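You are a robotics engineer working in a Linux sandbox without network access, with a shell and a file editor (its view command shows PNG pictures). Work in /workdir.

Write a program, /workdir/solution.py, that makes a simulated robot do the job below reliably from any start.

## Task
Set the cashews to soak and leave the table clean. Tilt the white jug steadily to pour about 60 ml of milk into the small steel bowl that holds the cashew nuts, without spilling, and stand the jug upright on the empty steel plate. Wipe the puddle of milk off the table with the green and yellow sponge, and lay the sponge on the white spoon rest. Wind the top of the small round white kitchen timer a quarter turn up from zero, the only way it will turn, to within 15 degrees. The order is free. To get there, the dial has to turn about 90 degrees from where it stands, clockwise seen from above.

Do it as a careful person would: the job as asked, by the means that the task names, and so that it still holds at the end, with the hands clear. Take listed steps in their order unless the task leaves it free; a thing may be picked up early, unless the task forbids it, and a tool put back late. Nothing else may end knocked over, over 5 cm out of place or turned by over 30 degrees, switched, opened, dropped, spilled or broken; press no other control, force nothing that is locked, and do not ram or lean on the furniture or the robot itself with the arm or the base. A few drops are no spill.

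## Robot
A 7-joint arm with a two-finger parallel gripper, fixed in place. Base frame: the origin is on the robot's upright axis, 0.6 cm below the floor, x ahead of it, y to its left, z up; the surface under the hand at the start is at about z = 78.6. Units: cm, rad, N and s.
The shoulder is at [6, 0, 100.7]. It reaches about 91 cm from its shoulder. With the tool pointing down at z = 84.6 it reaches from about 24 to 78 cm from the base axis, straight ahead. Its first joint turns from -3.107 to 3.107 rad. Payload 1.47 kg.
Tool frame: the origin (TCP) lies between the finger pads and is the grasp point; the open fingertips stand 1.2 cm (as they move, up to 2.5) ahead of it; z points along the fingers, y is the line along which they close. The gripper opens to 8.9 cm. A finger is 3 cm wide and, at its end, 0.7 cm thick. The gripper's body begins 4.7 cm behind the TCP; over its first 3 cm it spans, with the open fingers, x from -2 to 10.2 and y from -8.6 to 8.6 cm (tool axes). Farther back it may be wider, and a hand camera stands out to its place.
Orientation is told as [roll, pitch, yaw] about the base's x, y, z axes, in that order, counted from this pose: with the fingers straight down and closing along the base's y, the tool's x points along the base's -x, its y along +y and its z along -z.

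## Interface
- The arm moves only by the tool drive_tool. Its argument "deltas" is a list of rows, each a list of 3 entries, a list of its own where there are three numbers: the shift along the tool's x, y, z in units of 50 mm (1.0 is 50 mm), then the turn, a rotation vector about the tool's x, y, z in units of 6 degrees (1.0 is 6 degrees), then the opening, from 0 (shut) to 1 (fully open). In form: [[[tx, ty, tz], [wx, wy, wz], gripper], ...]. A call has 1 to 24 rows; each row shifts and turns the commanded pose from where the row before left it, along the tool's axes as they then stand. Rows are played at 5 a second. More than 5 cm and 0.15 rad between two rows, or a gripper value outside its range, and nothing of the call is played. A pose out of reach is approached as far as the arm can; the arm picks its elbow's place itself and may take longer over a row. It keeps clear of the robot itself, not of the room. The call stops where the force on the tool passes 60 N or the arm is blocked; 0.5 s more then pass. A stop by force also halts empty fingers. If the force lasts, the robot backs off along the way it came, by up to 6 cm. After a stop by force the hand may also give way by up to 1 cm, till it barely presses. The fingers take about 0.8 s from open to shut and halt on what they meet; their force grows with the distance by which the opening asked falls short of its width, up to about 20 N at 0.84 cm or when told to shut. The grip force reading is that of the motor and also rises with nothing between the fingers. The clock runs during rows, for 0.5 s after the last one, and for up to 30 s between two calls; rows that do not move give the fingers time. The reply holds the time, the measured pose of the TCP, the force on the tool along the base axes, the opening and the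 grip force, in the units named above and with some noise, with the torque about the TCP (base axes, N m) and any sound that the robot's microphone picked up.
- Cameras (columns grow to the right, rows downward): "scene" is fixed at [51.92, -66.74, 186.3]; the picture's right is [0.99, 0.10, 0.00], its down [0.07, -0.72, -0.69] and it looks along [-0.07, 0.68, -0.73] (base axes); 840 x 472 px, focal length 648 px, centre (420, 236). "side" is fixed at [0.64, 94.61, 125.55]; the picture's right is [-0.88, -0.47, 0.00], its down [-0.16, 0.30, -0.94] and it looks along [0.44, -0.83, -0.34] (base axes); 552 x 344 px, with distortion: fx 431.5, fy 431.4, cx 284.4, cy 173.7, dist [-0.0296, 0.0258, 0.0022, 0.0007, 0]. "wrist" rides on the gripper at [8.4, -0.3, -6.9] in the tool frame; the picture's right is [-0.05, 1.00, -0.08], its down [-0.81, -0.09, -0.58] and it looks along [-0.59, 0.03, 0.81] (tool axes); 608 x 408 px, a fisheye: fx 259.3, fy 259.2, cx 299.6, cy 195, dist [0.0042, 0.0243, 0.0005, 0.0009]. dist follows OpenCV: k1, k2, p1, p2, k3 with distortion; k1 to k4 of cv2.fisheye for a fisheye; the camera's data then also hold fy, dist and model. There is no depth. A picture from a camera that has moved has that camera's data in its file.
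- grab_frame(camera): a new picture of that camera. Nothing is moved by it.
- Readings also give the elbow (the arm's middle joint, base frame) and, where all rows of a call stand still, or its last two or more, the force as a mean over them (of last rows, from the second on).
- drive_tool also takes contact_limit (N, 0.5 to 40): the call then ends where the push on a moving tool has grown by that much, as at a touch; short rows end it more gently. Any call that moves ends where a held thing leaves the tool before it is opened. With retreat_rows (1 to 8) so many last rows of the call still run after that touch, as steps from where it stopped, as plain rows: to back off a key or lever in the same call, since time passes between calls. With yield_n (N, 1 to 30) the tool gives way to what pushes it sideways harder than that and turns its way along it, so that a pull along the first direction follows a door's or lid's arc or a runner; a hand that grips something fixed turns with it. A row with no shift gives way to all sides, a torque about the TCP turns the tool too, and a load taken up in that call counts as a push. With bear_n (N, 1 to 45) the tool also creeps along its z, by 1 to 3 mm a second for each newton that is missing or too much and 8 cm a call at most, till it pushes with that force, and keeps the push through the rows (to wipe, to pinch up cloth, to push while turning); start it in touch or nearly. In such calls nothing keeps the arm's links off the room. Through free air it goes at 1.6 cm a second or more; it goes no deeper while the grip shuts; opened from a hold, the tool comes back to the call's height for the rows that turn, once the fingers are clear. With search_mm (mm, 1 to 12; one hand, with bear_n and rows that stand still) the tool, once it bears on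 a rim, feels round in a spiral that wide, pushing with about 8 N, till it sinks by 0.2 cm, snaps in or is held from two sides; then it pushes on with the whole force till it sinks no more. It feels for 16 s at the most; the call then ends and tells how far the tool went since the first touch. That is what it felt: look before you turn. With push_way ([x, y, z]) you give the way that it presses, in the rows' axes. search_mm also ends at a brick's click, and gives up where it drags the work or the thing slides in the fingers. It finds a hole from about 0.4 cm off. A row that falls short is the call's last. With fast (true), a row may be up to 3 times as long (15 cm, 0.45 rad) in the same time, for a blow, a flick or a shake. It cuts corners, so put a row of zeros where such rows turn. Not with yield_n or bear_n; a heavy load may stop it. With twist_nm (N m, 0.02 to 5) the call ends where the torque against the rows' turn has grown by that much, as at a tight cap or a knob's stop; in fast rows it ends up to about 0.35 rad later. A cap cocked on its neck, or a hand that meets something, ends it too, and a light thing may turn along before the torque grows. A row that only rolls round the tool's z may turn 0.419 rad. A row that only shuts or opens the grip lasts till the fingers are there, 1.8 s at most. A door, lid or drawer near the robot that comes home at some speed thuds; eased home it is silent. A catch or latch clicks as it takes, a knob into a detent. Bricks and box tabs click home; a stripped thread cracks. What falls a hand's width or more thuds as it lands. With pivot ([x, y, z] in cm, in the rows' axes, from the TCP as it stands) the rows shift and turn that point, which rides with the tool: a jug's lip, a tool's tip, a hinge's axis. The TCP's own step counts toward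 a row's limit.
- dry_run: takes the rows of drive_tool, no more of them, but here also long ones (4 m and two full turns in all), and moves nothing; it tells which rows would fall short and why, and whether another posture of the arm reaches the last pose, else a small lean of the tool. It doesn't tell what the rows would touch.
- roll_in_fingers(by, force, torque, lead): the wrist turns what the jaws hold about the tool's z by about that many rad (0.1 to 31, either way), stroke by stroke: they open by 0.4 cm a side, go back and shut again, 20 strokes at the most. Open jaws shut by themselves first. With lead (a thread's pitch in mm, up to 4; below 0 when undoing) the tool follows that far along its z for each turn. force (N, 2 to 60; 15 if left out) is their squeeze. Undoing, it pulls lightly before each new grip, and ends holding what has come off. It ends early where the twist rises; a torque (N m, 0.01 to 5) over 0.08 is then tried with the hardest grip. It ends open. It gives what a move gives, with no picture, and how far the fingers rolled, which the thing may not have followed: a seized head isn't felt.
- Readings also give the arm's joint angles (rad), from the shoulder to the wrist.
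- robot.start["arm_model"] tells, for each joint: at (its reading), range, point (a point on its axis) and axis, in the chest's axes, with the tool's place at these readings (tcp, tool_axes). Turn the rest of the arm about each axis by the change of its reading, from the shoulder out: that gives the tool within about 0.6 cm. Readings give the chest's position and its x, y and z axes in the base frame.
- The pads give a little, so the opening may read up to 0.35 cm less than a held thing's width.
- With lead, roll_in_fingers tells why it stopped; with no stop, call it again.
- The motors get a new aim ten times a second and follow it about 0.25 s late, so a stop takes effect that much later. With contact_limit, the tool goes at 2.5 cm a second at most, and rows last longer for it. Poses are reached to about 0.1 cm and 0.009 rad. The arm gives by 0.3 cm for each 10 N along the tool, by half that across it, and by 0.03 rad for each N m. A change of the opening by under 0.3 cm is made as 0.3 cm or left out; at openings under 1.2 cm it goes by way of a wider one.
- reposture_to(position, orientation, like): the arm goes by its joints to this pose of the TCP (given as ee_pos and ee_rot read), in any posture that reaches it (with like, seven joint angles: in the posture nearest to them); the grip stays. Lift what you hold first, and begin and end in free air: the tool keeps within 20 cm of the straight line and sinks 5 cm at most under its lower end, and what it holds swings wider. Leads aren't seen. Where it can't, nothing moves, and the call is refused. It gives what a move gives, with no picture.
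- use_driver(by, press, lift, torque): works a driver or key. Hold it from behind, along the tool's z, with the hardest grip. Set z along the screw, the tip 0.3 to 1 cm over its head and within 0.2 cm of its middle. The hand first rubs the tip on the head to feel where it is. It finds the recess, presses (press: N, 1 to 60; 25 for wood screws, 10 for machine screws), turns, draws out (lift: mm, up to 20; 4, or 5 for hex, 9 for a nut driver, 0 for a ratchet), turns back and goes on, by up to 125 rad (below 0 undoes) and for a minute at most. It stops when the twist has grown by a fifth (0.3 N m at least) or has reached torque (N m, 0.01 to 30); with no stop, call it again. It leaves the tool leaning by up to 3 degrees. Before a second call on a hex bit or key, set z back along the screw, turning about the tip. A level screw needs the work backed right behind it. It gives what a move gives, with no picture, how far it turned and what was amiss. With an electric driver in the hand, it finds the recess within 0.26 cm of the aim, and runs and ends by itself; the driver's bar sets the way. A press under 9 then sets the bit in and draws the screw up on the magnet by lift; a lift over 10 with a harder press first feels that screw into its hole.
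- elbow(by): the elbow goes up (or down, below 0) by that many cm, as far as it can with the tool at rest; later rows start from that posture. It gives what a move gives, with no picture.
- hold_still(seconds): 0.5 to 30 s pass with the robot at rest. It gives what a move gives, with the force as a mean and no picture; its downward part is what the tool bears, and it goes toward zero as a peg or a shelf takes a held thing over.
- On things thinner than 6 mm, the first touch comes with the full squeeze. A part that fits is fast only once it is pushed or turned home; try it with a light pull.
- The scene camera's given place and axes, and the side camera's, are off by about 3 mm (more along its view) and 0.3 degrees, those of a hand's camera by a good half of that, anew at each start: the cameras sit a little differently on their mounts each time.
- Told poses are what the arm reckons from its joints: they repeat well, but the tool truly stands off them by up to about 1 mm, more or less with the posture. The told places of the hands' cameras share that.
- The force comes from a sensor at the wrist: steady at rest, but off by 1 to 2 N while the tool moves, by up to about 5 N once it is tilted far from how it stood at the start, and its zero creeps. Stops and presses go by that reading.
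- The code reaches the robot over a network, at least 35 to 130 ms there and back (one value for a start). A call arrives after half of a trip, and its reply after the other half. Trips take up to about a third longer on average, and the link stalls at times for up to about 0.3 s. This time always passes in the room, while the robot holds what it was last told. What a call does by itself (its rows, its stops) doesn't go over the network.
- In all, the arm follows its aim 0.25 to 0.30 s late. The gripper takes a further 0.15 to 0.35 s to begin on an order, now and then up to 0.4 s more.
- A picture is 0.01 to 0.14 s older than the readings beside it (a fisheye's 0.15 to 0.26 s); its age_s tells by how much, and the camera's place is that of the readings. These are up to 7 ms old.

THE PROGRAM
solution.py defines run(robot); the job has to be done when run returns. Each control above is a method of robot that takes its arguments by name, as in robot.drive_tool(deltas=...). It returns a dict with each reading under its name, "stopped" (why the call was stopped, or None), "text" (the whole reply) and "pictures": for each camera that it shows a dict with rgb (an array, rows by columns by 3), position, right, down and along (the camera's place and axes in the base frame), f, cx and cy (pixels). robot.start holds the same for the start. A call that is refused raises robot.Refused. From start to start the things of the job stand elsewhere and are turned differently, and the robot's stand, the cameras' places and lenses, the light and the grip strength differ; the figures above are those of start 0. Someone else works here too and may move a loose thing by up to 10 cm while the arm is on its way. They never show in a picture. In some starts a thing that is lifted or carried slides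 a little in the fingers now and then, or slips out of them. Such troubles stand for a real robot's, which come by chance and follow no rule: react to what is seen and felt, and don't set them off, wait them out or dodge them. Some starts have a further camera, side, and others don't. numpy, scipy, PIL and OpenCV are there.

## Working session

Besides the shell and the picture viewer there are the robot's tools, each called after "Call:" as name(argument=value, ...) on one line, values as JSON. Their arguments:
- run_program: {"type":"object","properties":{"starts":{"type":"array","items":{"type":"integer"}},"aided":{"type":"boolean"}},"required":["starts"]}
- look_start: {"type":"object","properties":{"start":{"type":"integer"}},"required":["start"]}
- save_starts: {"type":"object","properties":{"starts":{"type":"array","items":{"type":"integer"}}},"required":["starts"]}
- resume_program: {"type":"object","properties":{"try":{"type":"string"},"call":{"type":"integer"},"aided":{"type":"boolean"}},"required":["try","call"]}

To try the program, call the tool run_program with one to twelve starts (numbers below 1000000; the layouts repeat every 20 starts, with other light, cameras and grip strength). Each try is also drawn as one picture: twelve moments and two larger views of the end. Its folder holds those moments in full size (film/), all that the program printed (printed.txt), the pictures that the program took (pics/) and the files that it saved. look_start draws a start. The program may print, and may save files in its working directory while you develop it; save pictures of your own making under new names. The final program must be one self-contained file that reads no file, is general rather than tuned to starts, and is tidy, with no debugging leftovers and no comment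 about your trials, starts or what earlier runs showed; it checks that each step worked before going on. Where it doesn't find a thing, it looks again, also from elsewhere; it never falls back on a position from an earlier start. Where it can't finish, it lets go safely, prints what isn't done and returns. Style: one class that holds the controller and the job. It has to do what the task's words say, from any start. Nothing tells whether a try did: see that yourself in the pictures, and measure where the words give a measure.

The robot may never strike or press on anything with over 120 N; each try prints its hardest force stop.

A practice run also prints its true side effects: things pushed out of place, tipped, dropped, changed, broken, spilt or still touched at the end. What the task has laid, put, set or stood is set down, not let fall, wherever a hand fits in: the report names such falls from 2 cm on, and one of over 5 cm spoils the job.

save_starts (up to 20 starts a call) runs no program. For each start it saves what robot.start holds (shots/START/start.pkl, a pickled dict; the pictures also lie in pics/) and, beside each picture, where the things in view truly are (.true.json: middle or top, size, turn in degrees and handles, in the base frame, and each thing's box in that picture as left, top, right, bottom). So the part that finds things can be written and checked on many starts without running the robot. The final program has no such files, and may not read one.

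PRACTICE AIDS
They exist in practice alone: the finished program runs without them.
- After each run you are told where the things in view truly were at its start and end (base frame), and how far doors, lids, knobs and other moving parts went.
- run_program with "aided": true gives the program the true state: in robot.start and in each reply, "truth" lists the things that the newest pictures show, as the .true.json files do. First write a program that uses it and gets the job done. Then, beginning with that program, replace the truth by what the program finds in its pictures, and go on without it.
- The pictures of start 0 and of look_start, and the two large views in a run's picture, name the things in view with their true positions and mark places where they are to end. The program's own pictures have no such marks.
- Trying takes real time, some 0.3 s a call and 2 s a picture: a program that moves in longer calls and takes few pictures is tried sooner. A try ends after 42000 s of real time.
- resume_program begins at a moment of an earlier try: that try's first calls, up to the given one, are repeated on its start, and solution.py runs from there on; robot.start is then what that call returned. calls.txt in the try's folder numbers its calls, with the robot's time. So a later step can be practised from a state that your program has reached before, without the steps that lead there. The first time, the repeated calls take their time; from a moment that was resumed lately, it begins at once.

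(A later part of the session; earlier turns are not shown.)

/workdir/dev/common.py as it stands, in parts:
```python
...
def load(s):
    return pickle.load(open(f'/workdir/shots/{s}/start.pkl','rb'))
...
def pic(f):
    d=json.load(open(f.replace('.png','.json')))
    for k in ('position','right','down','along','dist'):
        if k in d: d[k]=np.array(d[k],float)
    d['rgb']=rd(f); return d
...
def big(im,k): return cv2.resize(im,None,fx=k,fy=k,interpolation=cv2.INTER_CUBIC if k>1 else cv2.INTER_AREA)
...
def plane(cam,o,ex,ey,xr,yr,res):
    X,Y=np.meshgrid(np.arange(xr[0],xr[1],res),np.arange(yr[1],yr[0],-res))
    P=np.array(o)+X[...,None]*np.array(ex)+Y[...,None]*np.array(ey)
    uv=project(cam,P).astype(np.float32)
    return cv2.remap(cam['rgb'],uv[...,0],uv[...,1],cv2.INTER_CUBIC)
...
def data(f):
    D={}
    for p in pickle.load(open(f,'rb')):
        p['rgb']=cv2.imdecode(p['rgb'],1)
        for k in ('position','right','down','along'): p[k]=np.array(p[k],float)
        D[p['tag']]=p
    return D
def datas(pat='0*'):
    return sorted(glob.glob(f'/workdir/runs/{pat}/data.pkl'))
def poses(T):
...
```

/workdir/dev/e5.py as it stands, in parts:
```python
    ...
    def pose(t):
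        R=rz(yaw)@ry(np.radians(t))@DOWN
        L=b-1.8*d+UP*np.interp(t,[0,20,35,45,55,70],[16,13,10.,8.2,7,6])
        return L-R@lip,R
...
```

View /workdir/view/a.png

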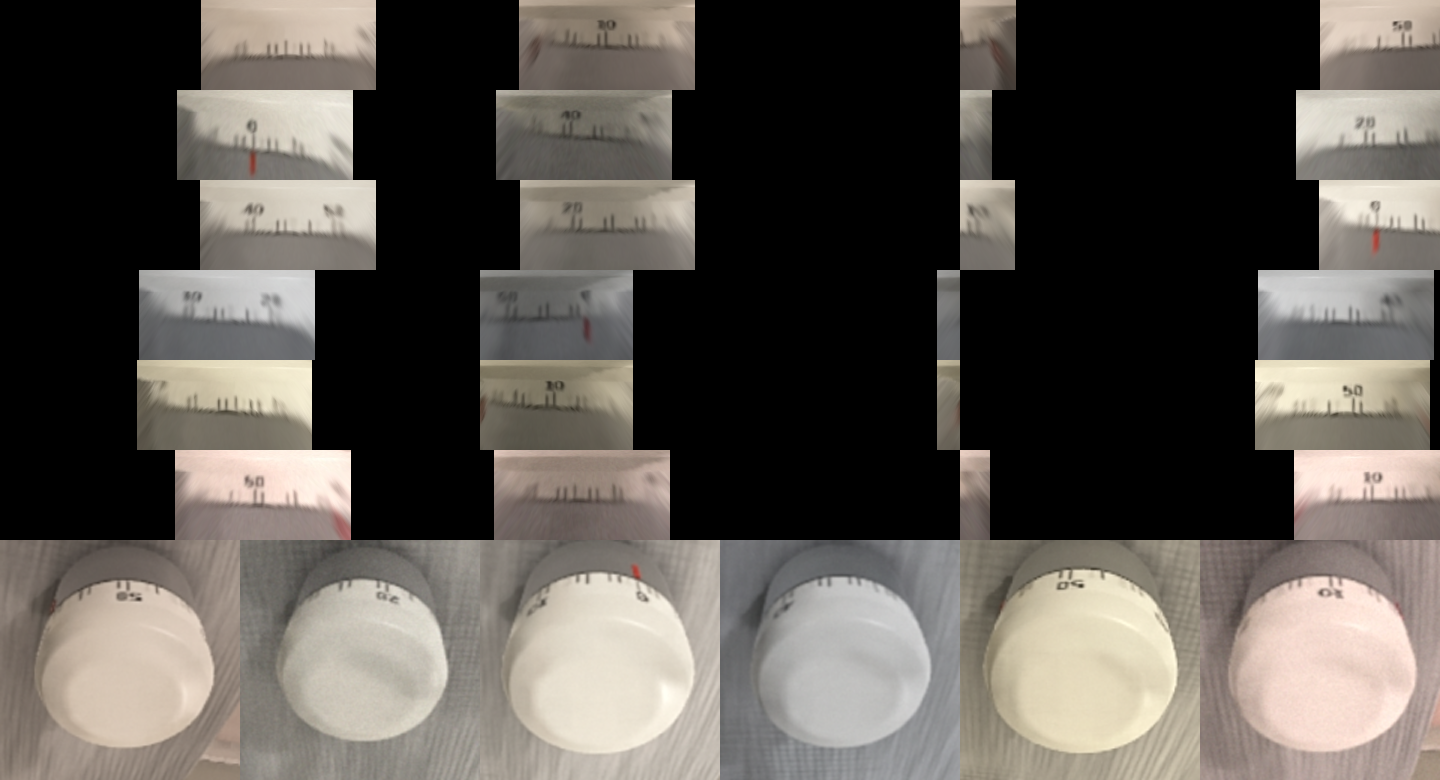

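```bash
cd /workdir/dev; mkdir -p old; cp p0_head.py p1_vision.py t?.py old/; rm t?.py
cat > p0_head.py <<'EOF'
"""Soak the cashews, wipe up the puddle and wind the timer.

Things are found by matching their outlines to the edges in pictures. The place of a thing
and the pose of the hand are both (x, y, z, yaw, lean): a thing's origin is in its foot, the
hand's at the TCP with x towards the camera and z up the wrist. Leaning tips z towards -x.
Units: cm, rad, N, ml.
"""
from types import SimpleNamespace

import cv2
import numpy as np
from scipy.spatial.transform import Rotation

UP = np.array([0.0, 0.0, 1.0, 0.0, 0.0])
HALF_TURN = np.diag([-1.0, -1.0, 1.0])
HAND_TO_TOOL = np.array([1.0, -1.0, -1.0])
FULL_OPENING = 8.9
NOMINAL_TABLE = 78.2
CRUISE_HEIGHT = 19.0
GOOD_FIT = 0.33

# Which parts of a place a fit may change, and by how much for each step.
ON_TABLE = (1, 1, 0, 0.2, 0)
ANY_HEIGHT = (1, 1, 1, 0.2, 0)
IN_FINGERS = (1, 0, 1, 0.2, 0.2)

# The jug's x axis points to its handle. Its wall is listed as (height, outer radius).
JUG_WALL = np.array([(0, 2.72), (1, 3.1), (2, 3.42), (3, 3.68), (3.6, 3.75), (4.4, 3.68),
                     (5, 3.52), (6, 3.27), (7, 3.05), (8, 2.9), (9, 2.95), (10, 3.08)])
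JUG_HANDLE = np.array([(3.1, 8.2), (4.2, 8.65), (5.3, 8.65), (6.3, 8.15), (6.95, 7.3), (7.15, 6.3),
                       (6.85, 5.1), (6.0, 3.9), (4.9, 3.05), (3.7, 2.7)])
JUG_HEIGHT, JUG_FLOOR, JUG_THICKNESS, JUG_LIP = 10.0, 0.5, 0.28, 3.9
JUG_GRASP = 6.1
LIP_HEAD = 0.5
PORTION = 60.0
PLATE_FLOOR = 0.4
SPONGE_SIZE = np.array([9.4, 6.35, 3.15])
SPONGE_GRASP = 3.3
REST_HEIGHT = 1.6
TIMER_RADIUS, TIMER_HEIGHT, TIMER_GRASP = 3.1, 6.1, 6.0
WIND = np.radians(91)


# ---------------------------------------------------------------- geometry

def heading(yaw):
    """A level step of 1 cm, to be added to a place."""
    return np.array([np.cos(yaw), np.sin(yaw), 0.0, 0.0, 0.0])


def bearing(vector):
    return np.arctan2(vector[1], vector[0])


def wrap(angle, period=2 * np.pi):
    return (angle + period / 2) % period - period / 2


def apart(a, b):
    """Distance in the table's plane."""
    return np.linalg.norm(np.asarray(a)[..., :2] - np.asarray(b)[..., :2], axis=-1)


def turned(place, yaw, lean=0.0):
    return np.r_[place[:3], yaw, lean]


def axes_of(place):
    return Rotation.from_euler("ZY", [place[3], -place[4]]).as_matrix()


def placed(points, places):
    """Points of a thing in the base frame, for one place or for an array of places."""
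    x, y, z = np.asarray(points, np.float32).T
    px, py, pz, yaw, lean = np.moveaxis(np.asarray(places, np.float32)[..., None], -2, 0)
    x, z = np.cos(lean) * x - np.sin(lean) * z, np.sin(lean) * x + np.cos(lean) * z
    return np.stack([px + np.cos(yaw) * x - np.sin(yaw) * y, py + np.sin(yaw) * x + np.cos(yaw) * y, pz + z], -1)


def bringing(part, place):
    """The place of a whole that brings a part, given in the whole's frame, to this place."""
    whole = turned(place, *(place[3:] - part[3:]))
    whole[:3] -= axes_of(whole) @ part[:3]
    return whole


def between(start, goal, step=4.0, turn=0.14):
    """Evenly spaced poses that lead to the goal."""
    change = goal - start
    count = np.ceil(max(np.linalg.norm(change[:3]) / step, np.linalg.norm(change[3:]) / turn, 1))
    return np.linspace(start, goal, int(count) + 1)[1:]


def ring(radius, z, count=32):
    angle = np.linspace(0, 2 * np.pi, count + 1)
    return np.stack([radius * np.cos(angle), radius * np.sin(angle), np.full(count + 1, z)], -1)


def disc(radius, z):
    return np.vstack([[(0, 0, z)], ring(radius / 2, z, 5)[1:], ring(radius, z, 10)[1:]])


def box(low, high):
    return np.array(np.meshgrid(*zip(low, high)), float).reshape(3, -1).T


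def line(corners, spacing):
    """Evenly spaced points along a polyline."""
    corners = np.asarray(corners, float)
    run = np.r_[0, np.cumsum(np.linalg.norm(np.diff(corners, axis=0), axis=1))]
    at = np.linspace(0, run[-1], max(2, int(round(run[-1] / spacing)) + 1))
    return np.stack([np.interp(at, run, column) for column in corners.T], -1)


def grid_around(centre, radius, step):
    ticks = np.arange(-int(radius / step), int(radius / step) + 1) * step
    points = np.stack(np.meshgrid(ticks, ticks, [0.0]), -1).reshape(-1, 3)
    return points[np.linalg.norm(points, axis=1) <= radius] + np.asarray(centre)[:3]


# ---------------------------------------------------------------- shapes

def shape(lines, tone, patch, solids=(), posts=(), yaws=(0,)):
    """lines: edges seen from any side; patch: points that show the tone; solids: convex parts
    that make the silhouette; posts: (x, y, height, radius) to keep clear of; yaws: turns to try."""
    return SimpleNamespace(lines=lines, tone=tone, patch=patch, solids=list(solids),
                           posts=np.reshape(posts, (-1, 4)), yaws=np.radians(yaws))


def spout_bulge(angle, z):
    """How far the spout stands out of the jug's round wall."""
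    rise = np.clip((z - 7.8) / (JUG_HEIGHT - 7.8), 0, 1) ** 1.3
    return (JUG_LIP - JUG_WALL[-1, 1]) * rise * np.exp(-(wrap(angle - np.pi) / 0.4) ** 2)


def jug_bore(angle, z):
    return np.interp(z, *JUG_WALL.T) - JUG_THICKNESS + spout_bulge(angle, z)


def jug_shape():
    mouth = jug_bore(np.linspace(0, 2 * np.pi, 49), JUG_HEIGHT)
    rims = [ring(mouth + JUG_THICKNESS, JUG_HEIGHT - 0.1, 48), ring(mouth, JUG_HEIGHT - 0.05, 48)]
    hoops = [ring(radius, z) for z, radius in JUG_WALL]
    body = [np.vstack(hoops[:8]), np.vstack(hoops[7:10]), np.vstack([hoops[9], rims[0]])]
    spine = np.insert(JUG_HANDLE, 1, 0, axis=1)
    knot = np.vstack([box((-0.28, -0.55, -0.28), (0.28, 0.55, 0.28)),
                      np.diag([0.44, 0.63, 0.44]), -np.diag([0.44, 0.63, 0.44])])
    handle = [np.vstack([a + knot, b + knot]) for a, b in zip(spine, spine[1:])]
    sides = [spine[:7] + (0, y, 0) for y in (-0.62, 0.62)]
    return shape(rims + sides, "pale", np.vstack([disc(2.5, 8), spine[1:6]]), body + handle,
                 [(0, 0, JUG_HEIGHT, JUG_LIP), (5.5, 0, 9.2, 2.2)], range(0, 360, 12))


def rest_shape():
    """The spoon rest, with its origin under the middle of its wide end."""
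    half = np.array([(5.8, 0), (5.6, 1.7), (4.7, 3.05), (3.3, 4.1), (1.7, 4.65), (0, 4.78), (-1.9, 4.6),
                     (-3.8, 3.9), (-5.2, 3.0), (-6.1, 2.38), (-13.8, 2.33), (-15.0, 1.75), (-15.7, 0.7)])
    edge = np.insert(np.vstack([half, half[::-1] * (1, -1)]), 2, REST_HEIGHT, axis=1)
    patch = np.vstack([disc(3.6, 1.0), line([(-6, 0, 1), (-14, 0, 1)], 1.2)])
    return shape([edge], "white", patch, [], [(0, 0, 1.8, 5.6), (-8, 0, 2.8, 3), (-13, 0, 2.8, 3)],
                 range(0, 360, 8))


def sponge_shape(size, tone):
    x, y = size[:2] / 2
    quarter = np.array([(x, y - 0.6), (x - 0.6, y)])
    corners = np.vstack([quarter, quarter[::-1] * (-1, 1), -quarter, quarter[::-1] * (1, -1), quarter[:1]])
    top, foot = (np.insert(corners, 2, z, axis=1) for z in (size[2] - 0.15, 0.15))
    return shape([top], tone, disc(0.75, size[2]) * (x, y, 1), [np.vstack([top, foot, line(foot, 1.5)])],
                 [(side * (x - y), 0, size[2], 1.3 * y) for side in (-1, 0, 1)], range(0, 180, 12))


def timer_shape():
    hoops = [ring(2.9, 0), ring(TIMER_RADIUS, 0.5), ring(TIMER_RADIUS, 5.0), ring(2.8, 5.7),
             ring(2.25, TIMER_HEIGHT + 0.1)]
    return shape([ring(2.95, 5.3)], "white", disc(1.9, TIMER_HEIGHT), [np.vstack(hoops)],
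                 (0, 0, TIMER_HEIGHT, TIMER_RADIUS))


def vessel_shape(rings, tone, patch):
    radius, height = rings[0]
    return shape([ring(*hoop, 48) for hoop in rings], tone, patch, [], (0, 0, height + 0.3, radius))


SHAPES = {
    "jug": jug_shape(),
    "spoon rest": rest_shape(),
    "timer": timer_shape(),
    "sponge": sponge_shape(SPONGE_SIZE, "green"),
    "bowl": vessel_shape([(4.77, 3.9), (4.2, 3.9)], "nutty", disc(2.4, 1.6)),
    "plate": vessel_shape([(10.55, 2.1), (9.8, 2.1), (9.0, 0.3)], "plain", disc(6.5, PLATE_FLOOR)),
    "yellow bowl": vessel_shape([(10.05, 5.0), (9.4, 5.2)], "yellow", ring(9.0, 4.8, 12)),
}
PUDDLE = shape([ring(1, 0.05) * (4.6, 3.35, 1)], "plain", disc(1, 0.1) * (3.3, 2.1, 1), yaws=range(0, 180, 20))


def finger_reach(opening):
    """How far the fingertips stand ahead of the TCP."""
    return np.interp(opening, [0, 3, 5.2, 6.2, 7.2, FULL_OPENING], [2.5, 2.45, 2.2, 2.0, 1.75, 1.2])


def pads_shape():
    """The edges of the open pads that the wrist camera sees against the room."""
    edge = np.insert([(-1.5, 2.4), (-1.5, -0.95), (-1.25, -1.2), (1.2, -1.2)], 1, FULL_OPENING / 2, axis=1)
    return shape([edge, edge * (1, -1, 1)], "any", edge)


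def hand_solids(opening):
    """Convex parts of the gripper in the hand's frame."""
    gap, tip = opening / 2, -finger_reach(opening)
    finger = box((-1.55, gap, tip), (1.55, gap + 1.0, tip + 4))
    link = np.vstack([box((-1.7, gap + 0.3, tip + 3.8), (1.7, gap + 2.2, 4.7)),
                      box((-1.7, gap, tip + 5.3), (1.7, gap + 4.2, 7.5))])
    palm = [box((-2.0, y, 4.6), (3.0, y + 2.2, 7.5)) for y in (-4.4, -2.2, 0, 2.2)]
    return [part * (1, side, 1) for part in (finger, link) for side in (-1, 1)] + palm


EOF
cat > p1_vision.py <<'EOF'
# ---------------------------------------------------------------- pictures

def project(view, points):
    """Pixels of points; what lies behind the camera falls outside the picture."""
    local = (np.asarray(points, np.float32) - np.float32(view.eye)) @ np.float32(view.axes)
    x, y, z = local[..., 0], local[..., 1], local[..., 2]
    k = view.dist
    if view.fisheye:
        across = np.hypot(x, y) + 1e-6
        angle = np.minimum(np.arctan2(across, z), 1.6)
        sq = angle * angle
        gain = angle * (1 + sq * (k[0] + sq * (k[1] + sq * (k[2] + sq * k[3])))) / across
        u, v = x * gain, y * gain
    else:
        z = np.maximum(z, 0.7 * np.hypot(x, y) + 1e-6)
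        x, y = x / z, y / z
        sq = x * x + y * y
        gain = 1 + sq * (k[0] + sq * (k[1] + sq * k[4]))
        u = x * gain + 2 * k[2] * x * y + k[3] * (sq + 2 * x * x)
        v = y * gain + 2 * k[3] * x * y + k[2] * (sq + 2 * y * y)
    return np.stack([view.fx * u + view.cx, view.fy * v + view.cy], -1)


def sample(image, pixels):
    """Interpolated values of an image; zero outside of it."""
    flat = np.asarray(pixels, np.float32).reshape(-1, 2)
    width = min(len(flat), 4096)
    table = np.pad(flat, ((0, -len(flat) % width), (0, 0))).reshape(-1, width, 2)
    values = cv2.remap(image, table, None, cv2.INTER_LINEAR).reshape((-1,) + image.shape[2:])
    return values[:len(flat)].reshape(pixels.shape[:-1] + image.shape[2:])


def blur(image, sigma):
    return cv2.GaussianBlur(image, (0, 0), sigma)


def ramp(value, zero, one):
    return np.clip((value - zero) / (one - zero), 0, 1)


def shadow_of(view, solids):
    """Mask of the pixels that convex solids cover."""
    mask = np.zeros(view.rgb.shape[:2], np.uint8)
    for solid in solids:
        cv2.fillConvexPoly(mask, cv2.convexHull(np.int32(np.round(project(view, solid)))), 1)
    return mask


def edge_field(log):
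    """Strength and direction of edges as a doubled angle, so that either polarity counts alike."""
    layers = np.dstack([blur(log.mean(2), 0.8), blur(log[..., ::2] - log[..., 1:2], 1.3) * 0.8])
    gx, gy = (cv2.Scharr(layers, -1, dx, 1 - dx) / 32 for dx in (1, 0))
    xx, yy, xy = (gx * gx).sum(2), (gy * gy).sum(2), (gx * gy).sum(2)
    norm = np.sqrt(xx + yy + 1e-9) * (np.sqrt(blur(xx + yy, 2.5)) + 0.015) * 1.25
    return np.dstack([(xx - yy) / norm, 2 * xy / norm])


def tone_maps(view):
    """How well each pixel fits each tone, measured against the colour of its surroundings."""
    small = view.rgb[::8, ::8].copy()
    hidden = view.clear[::8, ::8] < view.clear[::8, ::8].max()
    small[hidden] = np.median(small[~hidden], axis=0)
    around = cv2.resize(cv2.medianBlur(small, 41 if view.fisheye else 25), view.rgb.shape[1::-1])
    red, green, blue = np.moveaxis(blur(view.log, 1.0) - np.log(np.float32(around) + 10), 2, 0)
    light, warm, leaf = (red + green + blue) / 3, (red + green) / 2 - blue, green - np.maximum(red, blue)
    neutral = ramp(np.maximum(np.abs(warm), 2 * np.abs(red - green)), 0.45, 0.25)
    grey = blur(view.log.mean(2), 1.0)
    rough = blur(np.abs(grey - blur(grey, 2.0)), 1.5)
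    return {"any": 1.0,
            "green": ramp(leaf, 0.05, 0.2),
            "yellow": ramp(warm, 0.25, 0.5) * ramp(leaf, 0.15, 0.05),
            "nutty": ramp(warm, 0.03, 0.2) * ramp(warm, 0.9, 0.6),
            "white": ramp(light, -0.1, 0.15) * neutral,
            "pale": ramp(light, -0.9, -0.5) * neutral,
            "plain": ramp(rough, 0.009, 0.002) * ramp(light, -0.7, -0.4) * neutral}


def make_view(picture, screens=(), shift=0.0):
    """A picture prepared for matching. screens: solids that hide part of it; shift corrects its place."""
    view = SimpleNamespace(
        rgb=np.ascontiguousarray(picture["rgb"], np.uint8), eye=np.array(picture["position"], float) + shift,
        axes=np.array([picture["right"], picture["down"], picture["along"]], float).T,
        fx=float(picture["f"]), fy=float(picture.get("fy", picture["f"])),
        cx=float(picture["cx"]), cy=float(picture["cy"]), fisheye=picture.get("model") == "fisheye",
        dist=[float(k) for k in picture.get("dist", [0] * 5)])
    hidden = shadow_of(view, screens)
    if view.fisheye:
        hidden |= cv2.morphologyEx(np.uint8(blur(view.rgb, 1).max(2) < 4), cv2.MORPH_OPEN, np.ones((9, 9)))
    view.clear = np.float32(1 - cv2.dilate(hidden, np.ones((7, 7))))
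    view.log = np.log(np.float32(view.rgb) + 10)
    edges = edge_field(view.log) * view.clear[..., None]
    view.sharp = np.dstack([edges, view.clear])
    view.broad = np.dstack([1.8 * blur(edges, 2.2), view.clear])
    view.tones = {name: np.dstack([tone * view.clear, view.clear]) for name, tone in tone_maps(view).items()}
    return view


def reframed(view, origin, axes):
    """The same view, told in another frame."""
    return SimpleNamespace(**{**vars(view), "eye": (view.eye - origin) @ axes, "axes": axes.T @ view.axes})


# ---------------------------------------------------------------- matching

def strokes(lines, spacing):
    """Cuts lines into short strokes: an array of (start, end)."""
    cut = [line(corners, spacing) for corners in lines]
    return np.concatenate([np.stack([points[:-1], points[1:]], 1) for points in cut])


def outline(form, place, view):
    """The strokes that a thing shows to a camera: its lines and its silhouette."""
    parts = [strokes(form.lines, 0.5)]
    if form.solids:
        solids = [placed(solid, place) for solid in form.solids]
        hulls = [cv2.convexHull(project(view, solid), returnPoints=False)[:, 0] for solid in solids]
        rim = strokes([solid[np.r_[hull, hull[0]]] for solid, hull in zip(form.solids, hulls)], 0.4)
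        inside = cv2.erode(shadow_of(view, solids), np.ones((5, 5)))
        parts.append(rim[sample(inside, project(view, placed(rim.mean(1), place))) == 0])
    return np.concatenate(parts)


def edge_score(views, outlines, places, broad=False):
    """How well edges run along the strokes that are in sight."""
    total, seen = 0.0, 0.0
    for view, marks in zip(views, outlines):
        a, b = (project(view, placed(marks[:, end], places)) for end in (0, 1))
        cosine, sine, clear = np.moveaxis(sample(view.broad if broad else view.sharp, (a + b) / 2), -1, 0)
        dx, dy = np.moveaxis(b - a, -1, 0)
        support = (cosine * (dy * dy - dx * dx) - sine * 2 * dx * dy) / (dx * dx + dy * dy + 1e-9)
        total, seen = total + support.mean(-1), seen + clear.mean(-1)
    return total / np.maximum(seen, 0.1 + 0.3 * len(views))


def tone_score(views, form, places):
    sums = sum(sample(view.tones[form.tone], project(view, placed(form.patch, places))).mean(-2) for view in views)
    return 0.3 + 0.7 * (sums[..., 0] + 0.02) / (sums[..., 1] + 0.04)


def in_sight(form, place, view):
    """The share of a thing's lines that a view can show."""
    return sample(view.clear, project(view, placed(strokes(form.lines, 1.0)[:, 0], place))).mean()


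def refine(form, place, views, freedom=ON_TABLE):
    """Climbs to the best fit near a place. Returns the place and its score."""
    freedom = np.multiply(freedom, (1, 1, 1, len(form.yaws) > 1, 1))
    ways = np.array(np.meshgrid(*[[0, -size, size] if size else [0] for size in freedom])).reshape(5, -1).T
    for step, broad in ((0.4, True), (0.2, True), (0.12, False), (0.04, False)):
        outlines = [outline(form, place, view) for view in views]
        for _ in range(6):
            scores = edge_score(views, outlines, place + step * ways, broad)
            place = place + step * ways[scores.argmax()]
            if scores.argmax() == 0:
                break
    return place, float(scores.max() * tone_score(views, form, place))


def search(form, spots, views, count=4):
    """The best few fits of a thing among spots, best first, as (place, score)."""
    def rough_score(places, lines, spacing):
        marks = [strokes(lines, spacing)] * len(views)
        return (edge_score(views, marks, places, True) + 0.05) * tone_score(views, form, places)

    turns = len(form.yaws)
    places = np.c_[np.repeat(spots, turns, 0), np.tile(form.yaws, len(spots)), np.zeros(turns * len(spots))]
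    if len(places) > 15000:
        promise = np.max([rough_score(places[i::turns], form.lines[:1], 2.0) * tone_score(views, form, places[i::turns])
                          for i in range(0, turns, turns // 4 + 1)], 0)
        places = places.reshape(-1, turns, 5)[np.argsort(promise)[-12000 // turns:]].reshape(-1, 5)
    scores = rough_score(places, form.lines, 1.3)
    fits = []
    for _ in range(count):
        best = places[scores.argmax()]
        fits.append(refine(form, best, views))
        alike = np.abs(wrap(places[:, 3] - best[3])) < (0.8 if form.yaws[-1] > np.pi else 4)
        scores[(apart(places, best) < 3) & alike] = -1
    return sorted(fits, key=lambda fit: -fit[1])


# ---------------------------------------------------------------- readings

def unrolled(view, place, radii, angles, heights):
    """Log colours of a round wall, by height and angle, and where they are in sight."""
    wall = np.stack(np.broadcast_arrays(radii * np.cos(angles), radii * np.sin(angles), heights[:, None]), -1)
    pixels = project(view, placed(wall.reshape(-1, 3), place)).reshape(len(heights), len(angles), 2)
    return sample(view.log, pixels), sample(view.clear, pixels) > 0.99


def milk_level(views, jug):
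    """Height of the milk line: there the far wall gives way to a lighter, warmer surface."""
    heights, angles = np.arange(3.5, 9.2, 0.04), np.pi + np.linspace(-1.0, 1.0, 90)
    radii = jug_bore(angles, heights[:, None])
    evidence = 0.0
    for view in views:
        place, _ = refine(SHAPES["jug"], jug, [view], ANY_HEIGHT)
        colours, clear = unrolled(view, place, radii, angles, heights)
        eye = (view.eye - place[:3]) @ axes_of(place)
        share = ((JUG_HEIGHT - heights) / (eye[2] - heights))[:, None]
        at_mouth = (1 - share) * radii * np.exp(1j * angles) + share * complex(*eye[:2])
        clear &= np.abs(at_mouth) < jug_bore(np.angle(at_mouth), JUG_HEIGHT) - 0.7
        milky = np.float32(colours @ (1.3, 1.3, -1.6))
        rise = np.gradient(blur(milky, 9) - blur(milky, 2), axis=0)
        evidence = evidence + (rise * clear).sum(1) / np.maximum(clear.sum(1), 45)
    return heights[evidence.argmax()], evidence.max() / len(views)


def index_mark(view, timer):
    """Bearing of the red mark on the timer's base, or None if it does not face the camera."""
    angles = bearing(view.eye - timer[:3]) + np.radians(np.arange(-46, 47))
    colours, clear = unrolled(view, turned(timer, 0), TIMER_RADIUS, angles, np.arange(2.5, 3.2, 0.1))
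    red = ((colours @ (1, -0.5, -0.5)) * clear).mean(0)
    red = np.convolve(red - np.median(red), np.ones(3) / 3, "same")
    return angles[red.argmax()] if red.max() > 0.12 and 5 < red.argmax() < len(red) - 6 else None


def trace_puddle(views, centre):
    """The closed shore around a spot: a smooth line along which it gets darker outwards.
    Returns its points and how much it looks like the edge of a puddle."""
    radii, rays = np.arange(1.0, 9.0, 0.1), ring(1, 0, 48)[:-1]
    points = centre[:3] + radii[:, None] * rays[:, None]
    fall, seen = 0.0, 0.0
    for view in views:
        pixels = project(view, points)
        grey = sample(view.log, pixels).mean(-1)
        clear = cv2.erode(sample(view.clear, pixels), np.ones((1, 9))) > 0.99
        fall = fall - np.gradient(cv2.GaussianBlur(grey, (7, 1), 1.0), axis=1) * clear
        seen = seen + clear
    gain = np.tanh(fall / np.maximum(seen, 1) / 0.015)
    bend = 6.0 * (radii[:, None] - radii) ** 2 / radii * 2
    total, choices = np.zeros(len(radii)), []
    for row in np.tile(gain, (3, 1)):
        choices.append((total - bend).argmax(1))
        total = row + (total - bend).max(1)
    path = [total.argmax()]
    for choice in choices[:0:-1]:
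        path.append(choice[path[-1]])
    path = np.array(path[::-1][len(rays):2 * len(rays)])
    inside = radii < radii[path, None] - 0.7
    shore = np.sort(gain[np.arange(len(rays)), path])[:len(rays) * 2 // 3]
    return points[np.arange(len(rays)), path], shore.mean() - 2 * (np.abs(gain) * inside).sum() / (inside.sum() + 1)


# ---------------------------------------------------------------- the milk

def jug_cells(size=0.1):
    """x and z of the small cubes that fill the jug, and the volume of one."""
    across = np.arange(size / 2 - 4, 4, size)
    x, y, z = np.meshgrid(across, across, np.arange(JUG_FLOOR + size / 2, JUG_HEIGHT, size))
    inside = np.hypot(x, y) < jug_bore(np.arctan2(y, x), z)
    return x[inside], z[inside], size ** 3


def milk_volume(level):
    _, z, cell = jug_cells()
    return cell * ramp(level - z, -0.05, 0.05).sum()


def tilt_that_keeps(volume):
    """The tilt at which the jug stops pouring with this much milk left in it."""
    x, z, cell = jug_cells()
    tilts = np.radians(np.arange(90, 0, -2))
    ahead = x + JUG_LIP - JUG_THICKNESS / 2
    kept = [cell * ((z - JUG_HEIGHT) * np.cos(tilt) + ahead * np.sin(tilt) < LIP_HEAD).sum() for tilt in tilts]
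    return np.interp(volume, kept, tilts)


EOF
cat > tt.py <<'EOF'
from common import *
import time
exec(open('/workdir/dev/p0_head.py').read()+open('/workdir/dev/p1_vision.py').read())
def mk(p,shift=np.zeros(3)):
    t,R=p['tool']; F=R*HAND_TO_TOOL
    return make_view(p,[s@F.T+t for s in hand_solids(p['opening'])],F@shift if p.get('model')=='fisheye' else 0)
def tp(T):
    P={k:np.r_[v,0] for k,v in poses(T).items()}
    if 'rest' in P: r=P.pop('rest'); P['spoon rest']=r+5.1*heading(r[3])
    if 'yellow bowl' in T: P['yellow bowl']=np.r_[T['yellow bowl']['centre'][:2],P['jug'][2],0,0]
    return P
def calib(D):
    V=[reframed(make_view(D[k]),D[k]['tool'][0],D[k]['tool'][1]*HAND_TO_TOOL) for k in ('survey0','survey1','survey2')]
    p,s=refine(pads_shape(),np.zeros(5),V,ANY_HEIGHT); return -p[:3]
def draw(v,form,place,im=None,k=1,col=(255,0,0)):
    im=big(v.rgb,k).copy() if im is None else im
    for u in project(v,placed(outline(form,place,v).mean(1),place)): cv2.circle(im,tuple(np.int32((u+.5)*k)),1 if k>1 else 0,col,-1)
    return im
EOF
cat > t1.py <<'EOF'
from tt import *
for f in datas():
    D=data(f);P=tp(D['timer3']['truth']); t=time.time(); sh=calib(D)
    V=[mk(D[k],sh) for k in ('survey0','survey1','survey2')]
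    g=grid_around((0,0,NOMINAL_TABLE),88,1.); g=g[(apart(g,(0,0))>24)&(g[:,0]+.45*g[:,1]>0)]
    hs=[refine(SHAPES[k],search(SHAPES[k],g,V,2)[0][0],V,ANY_HEIGHT)[0][2] for k in ('sponge','spoon rest','timer')]
    g[:,2]=np.median(hs)
    o='%s'%(np.array(hs)-P['jug'][2]).round(1)
    for k,form in SHAPES.items():
        r=search(form,g,V,5)
        ok=[x for x in r if apart(x[0],P[k])<2.5]; bad=[x for x in r if apart(x[0],P[k])>=2.5]
        o+=' %s %s|%s'%(k[:4],('%.2f %.1f'%(ok[0][1],apart(ok[0][0],P[k]))+(' %d'%np.degrees(wrap(ok[0][0][3]-P[k][3])) if k=='jug' else '')) if ok else 'MISS','%.2f'%bad[0][1] if bad else '-')
    r=[(x[0],trace_puddle(V,x[0])[1]) for x in search(PUDDLE,g[(apart(g,P['plate'])>12)&(apart(g,P['spoon rest'])>7)&(apart(g,P['jug'])>6)],V,8)]
    o+=' pud '+' '.join('%.2f%s'%(s,'*' if apart(p,P['puddle'])<3 else '') for p,s in sorted(r,key=lambda x:-x[1])[:2])
    o+=' lev %.2f %.3f'%milk_level([mk(D[k],sh) for k in ('jug3','jug4')],P['jug'])
    print(f[-11:-9],o,round(time.time()-t),flush=True)
EOF
python t1.py
```

```text
20 [-0.2 -0.5 -0.4] jug 0.44 0.1 -1|0.17 spoo 0.74 0.2|0.25 time 0.74 0.3|0.21 spon 0.79 0.2|0.12 bowl 0.48 0.2|0.23 plat 0.59 0.1|- yell 0.76 0.1|- pud 0.63* 0.35 lev 7.38 0.019 6
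21 [-0.2 -0.4  0.2] jug 0.52 0.3 1|0.16 spoo 0.79 0.3|0.24 time 0.61 0.2|0.25 spon 0.81 0.1|0.11 bowl 0.55 0.2|0.29 plat 0.54 0.4|- yell 0.78 0.2|- pud 0.67* 0.17 lev 7.42 0.023 5
22 [-0.1 -0.5  0.1] jug 0.59 0.1 0|- spoo 0.69 0.2|0.27 time 0.73 0.1|0.27 spon 0.85 0.2|0.28 bowl 0.55 0.2|0.41 plat 0.59 0.1|- yell 0.79 0.2|- pud 0.78* 0.29 lev 7.38 0.024 5
23 [-0.3 -0.5 -0.1] jug 0.45 0.1 1|- spoo 0.76 0.2|0.32 time 0.67 0.3|0.27 spon 0.80 0.1|0.34 bowl 0.59 0.2|0.29 plat 0.63 0.2|- yell 0.83 0.2|0.26 pud 0.74* 0.47 lev 7.42 0.020 5
24 [-0.1 -0.9 -0.3] jug 0.52 0.3 1|- spoo 0.65 0.2|0.20 time 0.70 0.1|0.20 spon 0.82 0.0|0.09 bowl 0.48 0.0|0.43 plat 0.49 0.2|- yell 0.80 0.1|- pud 0.63* 0.17 lev 7.34 0.019 5
25 [-0.1 -0.9 -1. ] jug 0.41 0.1 -2|0.25 spoo 0.74 0.4|0.27 time 0.60 0.8|0.27 spon 0.92 0.4|0.35 bowl 0.49 0.2|0.21 plat 0.55 0.2|- yell 0.78 0.1|0.19 pud 0.78* 0.50 lev 7.38 0.016 5
26 [-0.4 -0.7 -0.1] jug 0.44 0.1 -1|0.15 spoo 0.77 0.0|- time 0.76 0.3|0.21 spon 0.88 0.0|0.10 bowl 0.48 0.0|0.23 plat 0.50 0.1|- yell 0.80 0.1|- pud 0.62* 0.40 lev 7.38 0.021 6
27 [-0.1 -0.5 -0.1] jug 0.45 0.1 -1|0.14 spoo 0.70 0.1|- time 0.54 0.2|0.20 spon 0.91 0.0|0.14 bowl 0.56 0.1|0.25 plat 0.55 0.1|- yell 0.74 0.2|- pud 0.79* 0.54 lev 7.34 0.020 5
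28 [-0.3 -0.6 -0. ] jug 0.33 0.0 -1|0.10 spoo 0.77 0.2|0.28 time 0.57 0.1|0.35 spon 0.87 0.1|0.12 bowl 0.59 0.0|0.24 plat 0.61 0.0|- yell 0.80 0.2|- pud 0.73* 0.26 lev 7.46 0.016 5
29 [-0.3 -0.6 -0. ] jug 0.50 0.2 0|- spoo 0.75 0.1|0.32 time 0.56 0.1|0.28 spon 0.89 0.1|- bowl 0.61 0.1|0.24 plat 0.67 0.2|- yell 0.82 0.1|- pud 0.61* 0.24 lev 7.34 0.018 5
30 [-0.3 -0.6  0. ] jug 0.49 0.1 1|0.08 spoo 0.73 0.2|- time 0.67 0.2|0.32 spon 0.85 0.1|0.17 bowl 0.54 0.1|0.35 plat 0.50 0.2|- yell 0.82 0.1|- pud 0.63* 0.44 lev 7.42 0.020 5
31 [-0.3 -0.6 -0.1] jug 0.62 0.1 0|- spoo 0.75 0.3|0.28 time 0.63 0.2|0.31 spon 0.87 0.2|0.14 bowl 0.59 0.1|0.29 plat 0.55 0.2|- yell 0.82 0.3|- pud 0.60* 0.46 lev 7.38 0.013 5
32 [-0.5 -0.4 -0.1] jug 0.57 0.3 0|- spoo 0.71 0.5|0.28 time 0.63 0.2|0.26 spon 0.78 0.2|0.12 bowl 0.51 0.3|0.28 plat 0.46 0.3|- yell 0.76 0.4|- pud 0.65* 0.22 lev 7.42 0.021 5
33 [-0.2 -0.5  0.3] jug 0.67 0.1 1|- spoo 0.74 0.2|0.21 time 0.74 0.0|0.27 spon 0.83 0.1|0.19 bowl 0.51 0.2|0.31 plat 0.56 0.1|- yell 0.81 0.1|- pud 0.66* 0.39 lev 7.34 0.020 5
34 [-0.  -0.6  0.2] jug 0.55 0.1 0|0.22 spoo 0.67 0.1|0.21 time 0.58 0.1|0.24 spon 0.90 0.1|0.09 bowl 0.53 0.2|0.31 plat 0.49 0.1|- yell 0.81 0.1|- pud 0.58* 0.34 lev 7.34 0.016 5
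35 [-0.3 -1.  -0.6] jug 0.48 0.4 0|- spoo 0.66 0.6|- time 0.73 0.5|0.26 spon 0.89 0.2|0.03 bowl 0.48 0.3|0.28 plat 0.40 0.8|- yell 0.78 0.4|0.23 pud 0.65* 0.13 lev 7.34 0.023 5
36 [-0.4 -0.7 -1.8] jug 0.48 0.1 0|0.22 spoo 0.72 0.3|- time 0.61 0.4|0.18 spon 0.91 0.1|0.10 bowl 0.47 0.2|0.35 plat 0.48 0.1|- yell 0.79 0.2|- pud 0.68* 0.44 lev 7.38 0.023 5
37 [-0.4 -0.4 -0.4] jug 0.33 0.2 0|- spoo 0.65 0.4|0.28 time 0.80 0.3|0.22 spon 0.82 0.2|0.10 bowl 0.49 0.1|0.28 plat 0.37 0.3|- yell 0.72 0.4|- pud 0.64* 0.31 lev 7.54 0.015 5
38 [-0.3 -0.7  0.9] jug 0.40 0.5 4|0.21 spoo 0.64 0.3|- time 0.49 0.4|0.34 spon 0.88 0.2|0.12 bowl 0.58 0.2|0.24 plat 0.49 0.4|- yell 0.76 0.2|- pud 0.60* 0.10 lev 7.38 0.028 5
39 [-0.1 -0.6 -0.6] jug 0.51 0.2 0|0.22 spoo 0.68 0.2|0.26 time 0.75 0.6|0.39 spon 0.84 0.2|0.11 bowl 0.48 0.3|0.28 plat 0.51 0.2|- yell 0.78 0.1|0.23 pud 0.70* 0.24 lev 7.26 0.009 5
```

```bash
cd /workdir/dev; cat > p2_arm.py <<'EOF'
# ---------------------------------------------------------------- the arm

def arm_model(start):
    model = {key: np.array(start["arm_model"][key], float)
             for key in ("at", "range", "point", "axis", "tcp", "tool_axes")}
    chest, axes = np.array(start["chest position"]), np.array(start["chest axes"])
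    return SimpleNamespace(
        at=model["at"], low=model["range"][:, 0], high=model["range"][:, 1],
        points=model["point"] @ axes + chest, tcp=model["tcp"] @ axes + chest,
        hinges=model["axis"] @ axes / np.linalg.norm(model["axis"], axis=1)[:, None],
        hand=Rotation.from_matrix((model["tool_axes"] @ axes).T * HAND_TO_TOOL).as_matrix())


def forward(arm, joints):
    """The TCP, the hand's axes, and each joint's point and axis."""
    turn, shift, points, hinges = np.eye(3), np.zeros(3), [], []
    for point, hinge, own in zip(arm.points, arm.hinges,
                                 Rotation.from_rotvec(arm.hinges * (joints - arm.at)[:, None]).as_matrix()):
        points.append(turn @ point + shift)
        hinges.append(turn @ hinge)
        turn = turn @ own
        shift = points[-1] - turn @ point
    return turn @ arm.tcp + shift, turn @ arm.hand, np.array(points), np.array(hinges)


def outwards(arm, place):
    """The bearing from the base to a place. With this yaw the last joint is in the middle of its range."""
    return bearing(place[:2] - arm.points[0, :2])


def posture_for(arm, pose):
    """Joint angles that reach a pose with the elbow up and away from their limits, and the miss in cm."""
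    upright = np.array([outwards(arm, pose), 0, 0, 1.5, 0, 1.5, 0])
    joints = np.r_[upright[:6], np.clip(wrap(upright[0] - pose[3]), -2.5, 2.5)]
    for round_ in range(60):
        tcp, axes, points, hinges = forward(arm, joints)
        miss = np.r_[(pose[:3] - tcp) / 30, Rotation.from_matrix(axes_of(pose) @ axes.T).as_rotvec()]
        jacobian = np.vstack([np.cross(hinges, tcp - points).T / 30, hinges.T])
        inverse = jacobian.T @ np.linalg.inv(jacobian @ jacobian.T + 1e-4 * np.eye(6))
        wish = (upright - joints) * (0.15, 0, 0.3, 0, 0.1, 0, 0) + np.clip(joints, arm.low + 0.5, arm.high - 0.5) - joints
        wish *= round_ < 50
        change = wish + inverse @ (miss - jacobian @ wish)
        joints = np.clip(joints + change * min(1, 0.4 / (np.abs(change).max() + 1e-9)), arm.low, arm.high)
    return joints, 30 * np.linalg.norm(miss)


EOF
sed -i "s#p1_vision.py').read())#p1_vision.py').read()+open('/workdir/dev/p2_arm.py').read())#" tt.py
cat > t2.py <<'EOF'
from tt import *
np.set_printoptions(linewidth=200,suppress=True)
st=load(0); arm=arm_model(st); print(arm.low,arm.high); print(arm.points.round(1))
tcp,F,P,H=forward(arm,arm.at); print(((P-tcp)@F).round(1))
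lip=np.array([-3.9,0,10,0,0]); hold=np.array([0,0,-6.1,0,0])
for r in (35,40,50,60):
  for tw in (0,45,-45,90,-90):
    o=''
    for t,h in ((0,16),(35,10),(58,7)):
        yaw=np.radians(tw); p=bringing(hold,bringing(lip,turned(np.array([r,0,78+h,0,0])+1.8*heading(yaw),yaw,np.radians(t))))
        q,e=posture_for(arm,p); o+=' | %s %.1f'%(q.round(1),e)
    print(r,tw,o)
for z in (6.5,8,10,14,20):
    print(z,[(r,round(posture_for(arm,np.array([r,0,78+z,0,0]))[1],1),posture_for(arm,np.array([r,0,78+z,0,0]))[0][3].round(2)) for r in (72,74,75,76,77,78)])
print(milk_volume(7.38),np.degrees([tilt_that_keeps(milk_volume(7.38)-v) for v in (0,60,78)]))
EOF
python t2.py | sed 's/np.float64//g'
```

```text
[-3.05433 -2.02458 -3.05433 -0.05236 -3.05433 -1.65806 -3.05433] [3.05433 2.05949 3.05433 3.15905 3.05433 3.10669 3.05433]
[[  6.   -0.  100.7]
 [  6.   -0.  100.7]
 [ -1.6 -10.9 126.8]
 [  2.1  -7.9 129.1]
 [ 28.3  14.4 136. ]
 [ 28.3  14.4 136. ]
 [ 34.   19.5 126.3]]
[[ 28.1  19.3 -10.7]
 [ 28.1  19.3 -10.7]
 [ 35.8  30.1  15.5]
 [ 32.1  27.2  17.8]
 [  5.7   5.   24.7]
 [  5.7   5.   24.7]
 [ -0.   -0.   15. ]]
35 0  | [ 0.  -0.3  0.   2.6  0.   0.9  0. ] 0.0 | [-0.  -0.4  0.   3.1 -0.  -0.1  0. ] 0.0 | [ 0.   0.2 -0.   3.2  0.  -1.3  0. ] 0.0
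35 45  | [ 0.1 -0.4  0.   2.6  0.   0.9 -0.7] 0.0 | [ 0.2 -0.5 -0.1  2.9  1.   0.4 -1.6] 0.0 | [ 1.  -1.  -1.3  3.   1.1 -0.1 -2.2] 0.0
35 -45  | [-0.1 -0.4  0.   2.6  0.   0.9  0.7] 0.0 | [-0.2 -0.5  0.1  2.9 -1.   0.4  1.6] 0.0 | [-1.  -1.   1.3  3.  -1.1 -0.1  2.2] 0.0
35 90  | [ 0.2 -0.5  0.   2.7  0.   0.9 -1.4] 0.0 | [ 0.  -0.4 -0.2  2.8  0.7  0.9 -2.2] 0.0 | [-0.2 -0.1 -0.2  2.7  1.   1.3 -2.6] 0.0
35 -90  | [-0.2 -0.5  0.   2.7  0.   0.9  1.4] 0.0 | [-0.  -0.4  0.2  2.8 -0.7  0.9  2.2] 0.0 | [ 0.2 -0.1  0.2  2.7 -1.   1.3  2.6] 0.0
40 0  | [ 0.  -0.2  0.   2.4  0.   0.9  0. ] 0.0 | [-0.  -0.2  0.   2.9  0.  -0.2 -0. ] 0.0 | [ 0.   0.3 -0.   3.   0.  -1.1 -0. ] 0.0
40 45  | [ 0.1 -0.2  0.   2.5  0.   0.9 -0.7] 0.0 | [ 0.1 -0.3 -0.1  2.7  1.1  0.4 -1.7] 0.0 | [-0.1 -0.2 -0.1  2.8  1.8  0.8 -2.5] 0.0
40 -45  | [-0.1 -0.2  0.   2.5  0.   0.9  0.7] 0.0 | [-0.1 -0.3  0.1  2.7 -1.1  0.4  1.7] 0.0 | [ 0.1 -0.2  0.1  2.8 -1.8  0.8  2.5] 0.0
40 90  | [ 0.2 -0.3  0.   2.6  0.   0.9 -1.4] 0.0 | [ 0.  -0.2 -0.1  2.6  0.7  0.9 -2.2] 0.0 | [-0.2  0.1 -0.2  2.5  1.   1.3 -2.6] 0.0
40 -90  | [-0.2 -0.3  0.   2.6  0.   0.9  1.4] 0.0 | [-0.  -0.2  0.1  2.6 -0.7  0.9  2.2] 0.0 | [ 0.2  0.1  0.2  2.5 -1.   1.3  2.6] 0.0
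50 0  | [ 0.   0.2  0.   2.  -0.   0.9  0. ] 0.0 | [ 0.   0.1 -0.   2.6 -0.  -0.1  0. ] 0.0 | [ 0.   0.4  0.   2.7  0.  -0.9 -0. ] 0.0
50 45  | [ 0.1  0.1  0.   2.1 -0.   0.9 -0.7] 0.0 | [ 0.   0.1 -0.   2.4  1.1  0.5 -1.7] 0.0 | [-0.1  0.1 -0.1  2.5  1.8  0.8 -2.5] 0.0
50 -45  | [-0.1  0.1  0.   2.1 -0.   0.9  0.7] 0.0 | [-0.   0.1  0.   2.4 -1.1  0.5  1.7] 0.0 | [ 0.1  0.1  0.1  2.5 -1.8  0.8  2.5] 0.0
50 90  | [ 0.1 -0.   0.   2.2 -0.   0.9 -1.4] 0.0 | [-0.   0.1 -0.1  2.3  0.8  1.  -2.2] 0.0 | [-0.2  0.3 -0.1  2.2  1.   1.3 -2.5] 0.0
50 -90  | [-0.1 -0.   0.   2.2  0.   0.9  1.4] 0.0 | [ 0.   0.1  0.1  2.3 -0.8  1.   2.2] 0.0 | [ 0.2  0.3  0.1  2.2 -1.   1.3  2.5] 0.0
60 0  | [ 0.   0.5  0.   1.6 -0.   1.1  0. ] 0.0 | [ 0.   0.3 -0.   2.2 -0.   0.   0. ] 0.0 | [ 0.   0.5  0.   2.3  0.  -0.7 -0. ] 0.0
60 45  | [ 0.1  0.4  0.   1.7 -0.   1.  -0.7] 0.0 | [-0.1  0.3  0.1  2.   0.9  0.5 -1.6] 0.0 | [-0.1  0.4  0.   2.1  1.7  0.7 -2.3] 0.0
60 -45  | [-0.1  0.4  0.   1.7 -0.   1.   0.7] 0.0 | [ 0.1  0.3 -0.1  2.  -0.9  0.5  1.6] 0.0 | [ 0.1  0.4 -0.   2.1 -1.7  0.7  2.3] 0.0
60 90  | [ 0.1  0.3  0.   1.8 -0.   1.  -1.5] 0.0 | [-0.1  0.4 -0.   1.9  0.7  1.1 -2.1] 0.0 | [-0.2  0.6 -0.   1.8  1.   1.3 -2.4] 0.0
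60 -90  | [-0.1  0.3  0.   1.8 -0.   1.   1.5] 0.0 | [ 0.1  0.4  0.   1.9 -0.7  1.1  2.1] 0.0 | [ 0.2  0.6  0.   1.8 -1.   1.3  2.4] 0.0
6.5 [(72, (0.0), (1.26)), (74, (0.0), (1.1)), (75, (0.0), (1.0)), (76, (0.0), (0.89)), (77, (0.0), (0.74)), (78, (0.1), (0.44))]
8 [(72, (0.0), (1.24)), (74, (0.0), (1.08)), (75, (0.0), (0.98)), (76, (0.0), (0.86)), (77, (0.0), (0.7)), (78, (0.8), (0.46))]
10 [(72, (0.0), (1.21)), (74, (0.0), (1.04)), (75, (0.0), (0.94)), (76, (0.0), (0.81)), (77, (0.0), (0.61)), (78, (1.5), (0.46))]
14 [(72, (0.0), (1.14)), (74, (0.0), (0.95)), (75, (0.0), (0.82)), (76, (0.0), (0.64)), (77, (1.5), (0.5)), (78, (2.0), (0.25))]
20 [(72, (0.0), (0.96)), (74, (0.0), (0.68)), (75, (0.9), (0.32)), (76, (1.4), (0.15)), (77, (2.3), (0.13)), (78, (3.2), (0.12))]
211.34320000000008 [40.36300197 54.7117669  57.93462276]
```

```bash
cd /workdir/dev; cat > t3.py <<'EOF'
from tt import *
rng=np.random.default_rng(0)
import collections
R=collections.defaultdict(list)
for f in datas():
    D=data(f);P=tp(D['timer3']['truth']); sh=calib(D)
    for k,tag,wide in (('jug','jug0',1),('jug','jug1',1),('jug','jug3',0),('bowl','bowl0',1),('plate','bowl0',1),('spoon rest','rest0',1),('timer','timer0',1),('timer','timer1',0),('timer','timer2',0),('sponge','sponge0',1),('sponge','sponge1',0)):
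        if tag not in D: continue
        V=[mk(D[tag],sh)]; form=SHAPES[k]; t=time.time()
        st=refine(form,P[k]+np.r_[rng.normal(0,.15,2),0,rng.normal(0,.02),0],V)[1]
        sf=0
        for i in range(4):
            p,s=refine(form,P[k]+rng.uniform(1,7)*heading(rng.uniform(0,7)),V)
            if apart(p,P[k])>.6: sf=max(sf,s)
        e=0
        if wide:
            p,s=search(form,grid_around(P[k]+rng.uniform(1,7)*heading(rng.uniform(0,7)),12,.6),V,3)[0]
            e=apart(p,P[k])>.6 or (k=='jug' and abs(wrap(p[3]-P[k][3]))>.1)
        R[tag+k].append((st,sf,e,time.time()-t))
for k,v in R.items():
    v=np.array(v,float); print(k,'true',np.sort(v[:,0])[[0,1,2,10]].round(2),'false',np.sort(v[:,1])[[10,-3,-2,-1]].round(2),'miss',np.nonzero(v[:,2])[0],'t',v[:,3].mean().round(1))
EOF
python t3.py
```

```text
jug0jug true [0.42 0.6  0.61 0.7 ] false [0.17 0.26 0.27 0.28] miss [ 4  8 16 19] t 0.2
jug1jug true [0.6  0.61 0.63 0.72] false [0.16 0.18 0.18 0.22] miss [11 12 18] t 0.2
jug3jug true [0.55 0.55 0.57 0.64] false [0.16 0.2  0.21 0.25] miss [] t 0.1
bowl0bowl true [0.6  0.61 0.62 0.66] false [0.05 0.29 0.34 0.38] miss [] t 0.0
bowl0plate true [0.17 0.44 0.46 0.7 ] false [0.36 0.47 0.48 0.54] miss [0 6] t 0.1
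rest0spoon rest true [0.92 0.95 0.96 0.98] false [0.16 0.36 0.41 0.42] miss [] t 0.1
timer0timer true [0.67 0.68 0.7  0.73] false [0.08 0.17 0.37 0.42] miss [] t 0.0
timer1timer true [0.4  0.42 0.46 0.51] false [0.13 0.2  0.2  0.2 ] miss [] t 0.0
timer2timer true [0.41 0.42 0.43 0.5 ] false [0.1  0.2  0.21 0.21] miss [] t 0.0
sponge0sponge true [0.9  0.93 0.94 0.96] false [0.31 0.42 0.46 0.52] miss [] t 0.1
sponge1sponge true [0.72 0.8  0.85 0.92] false [0.29 0.36 0.38 0.42] miss [] t 0.0
```

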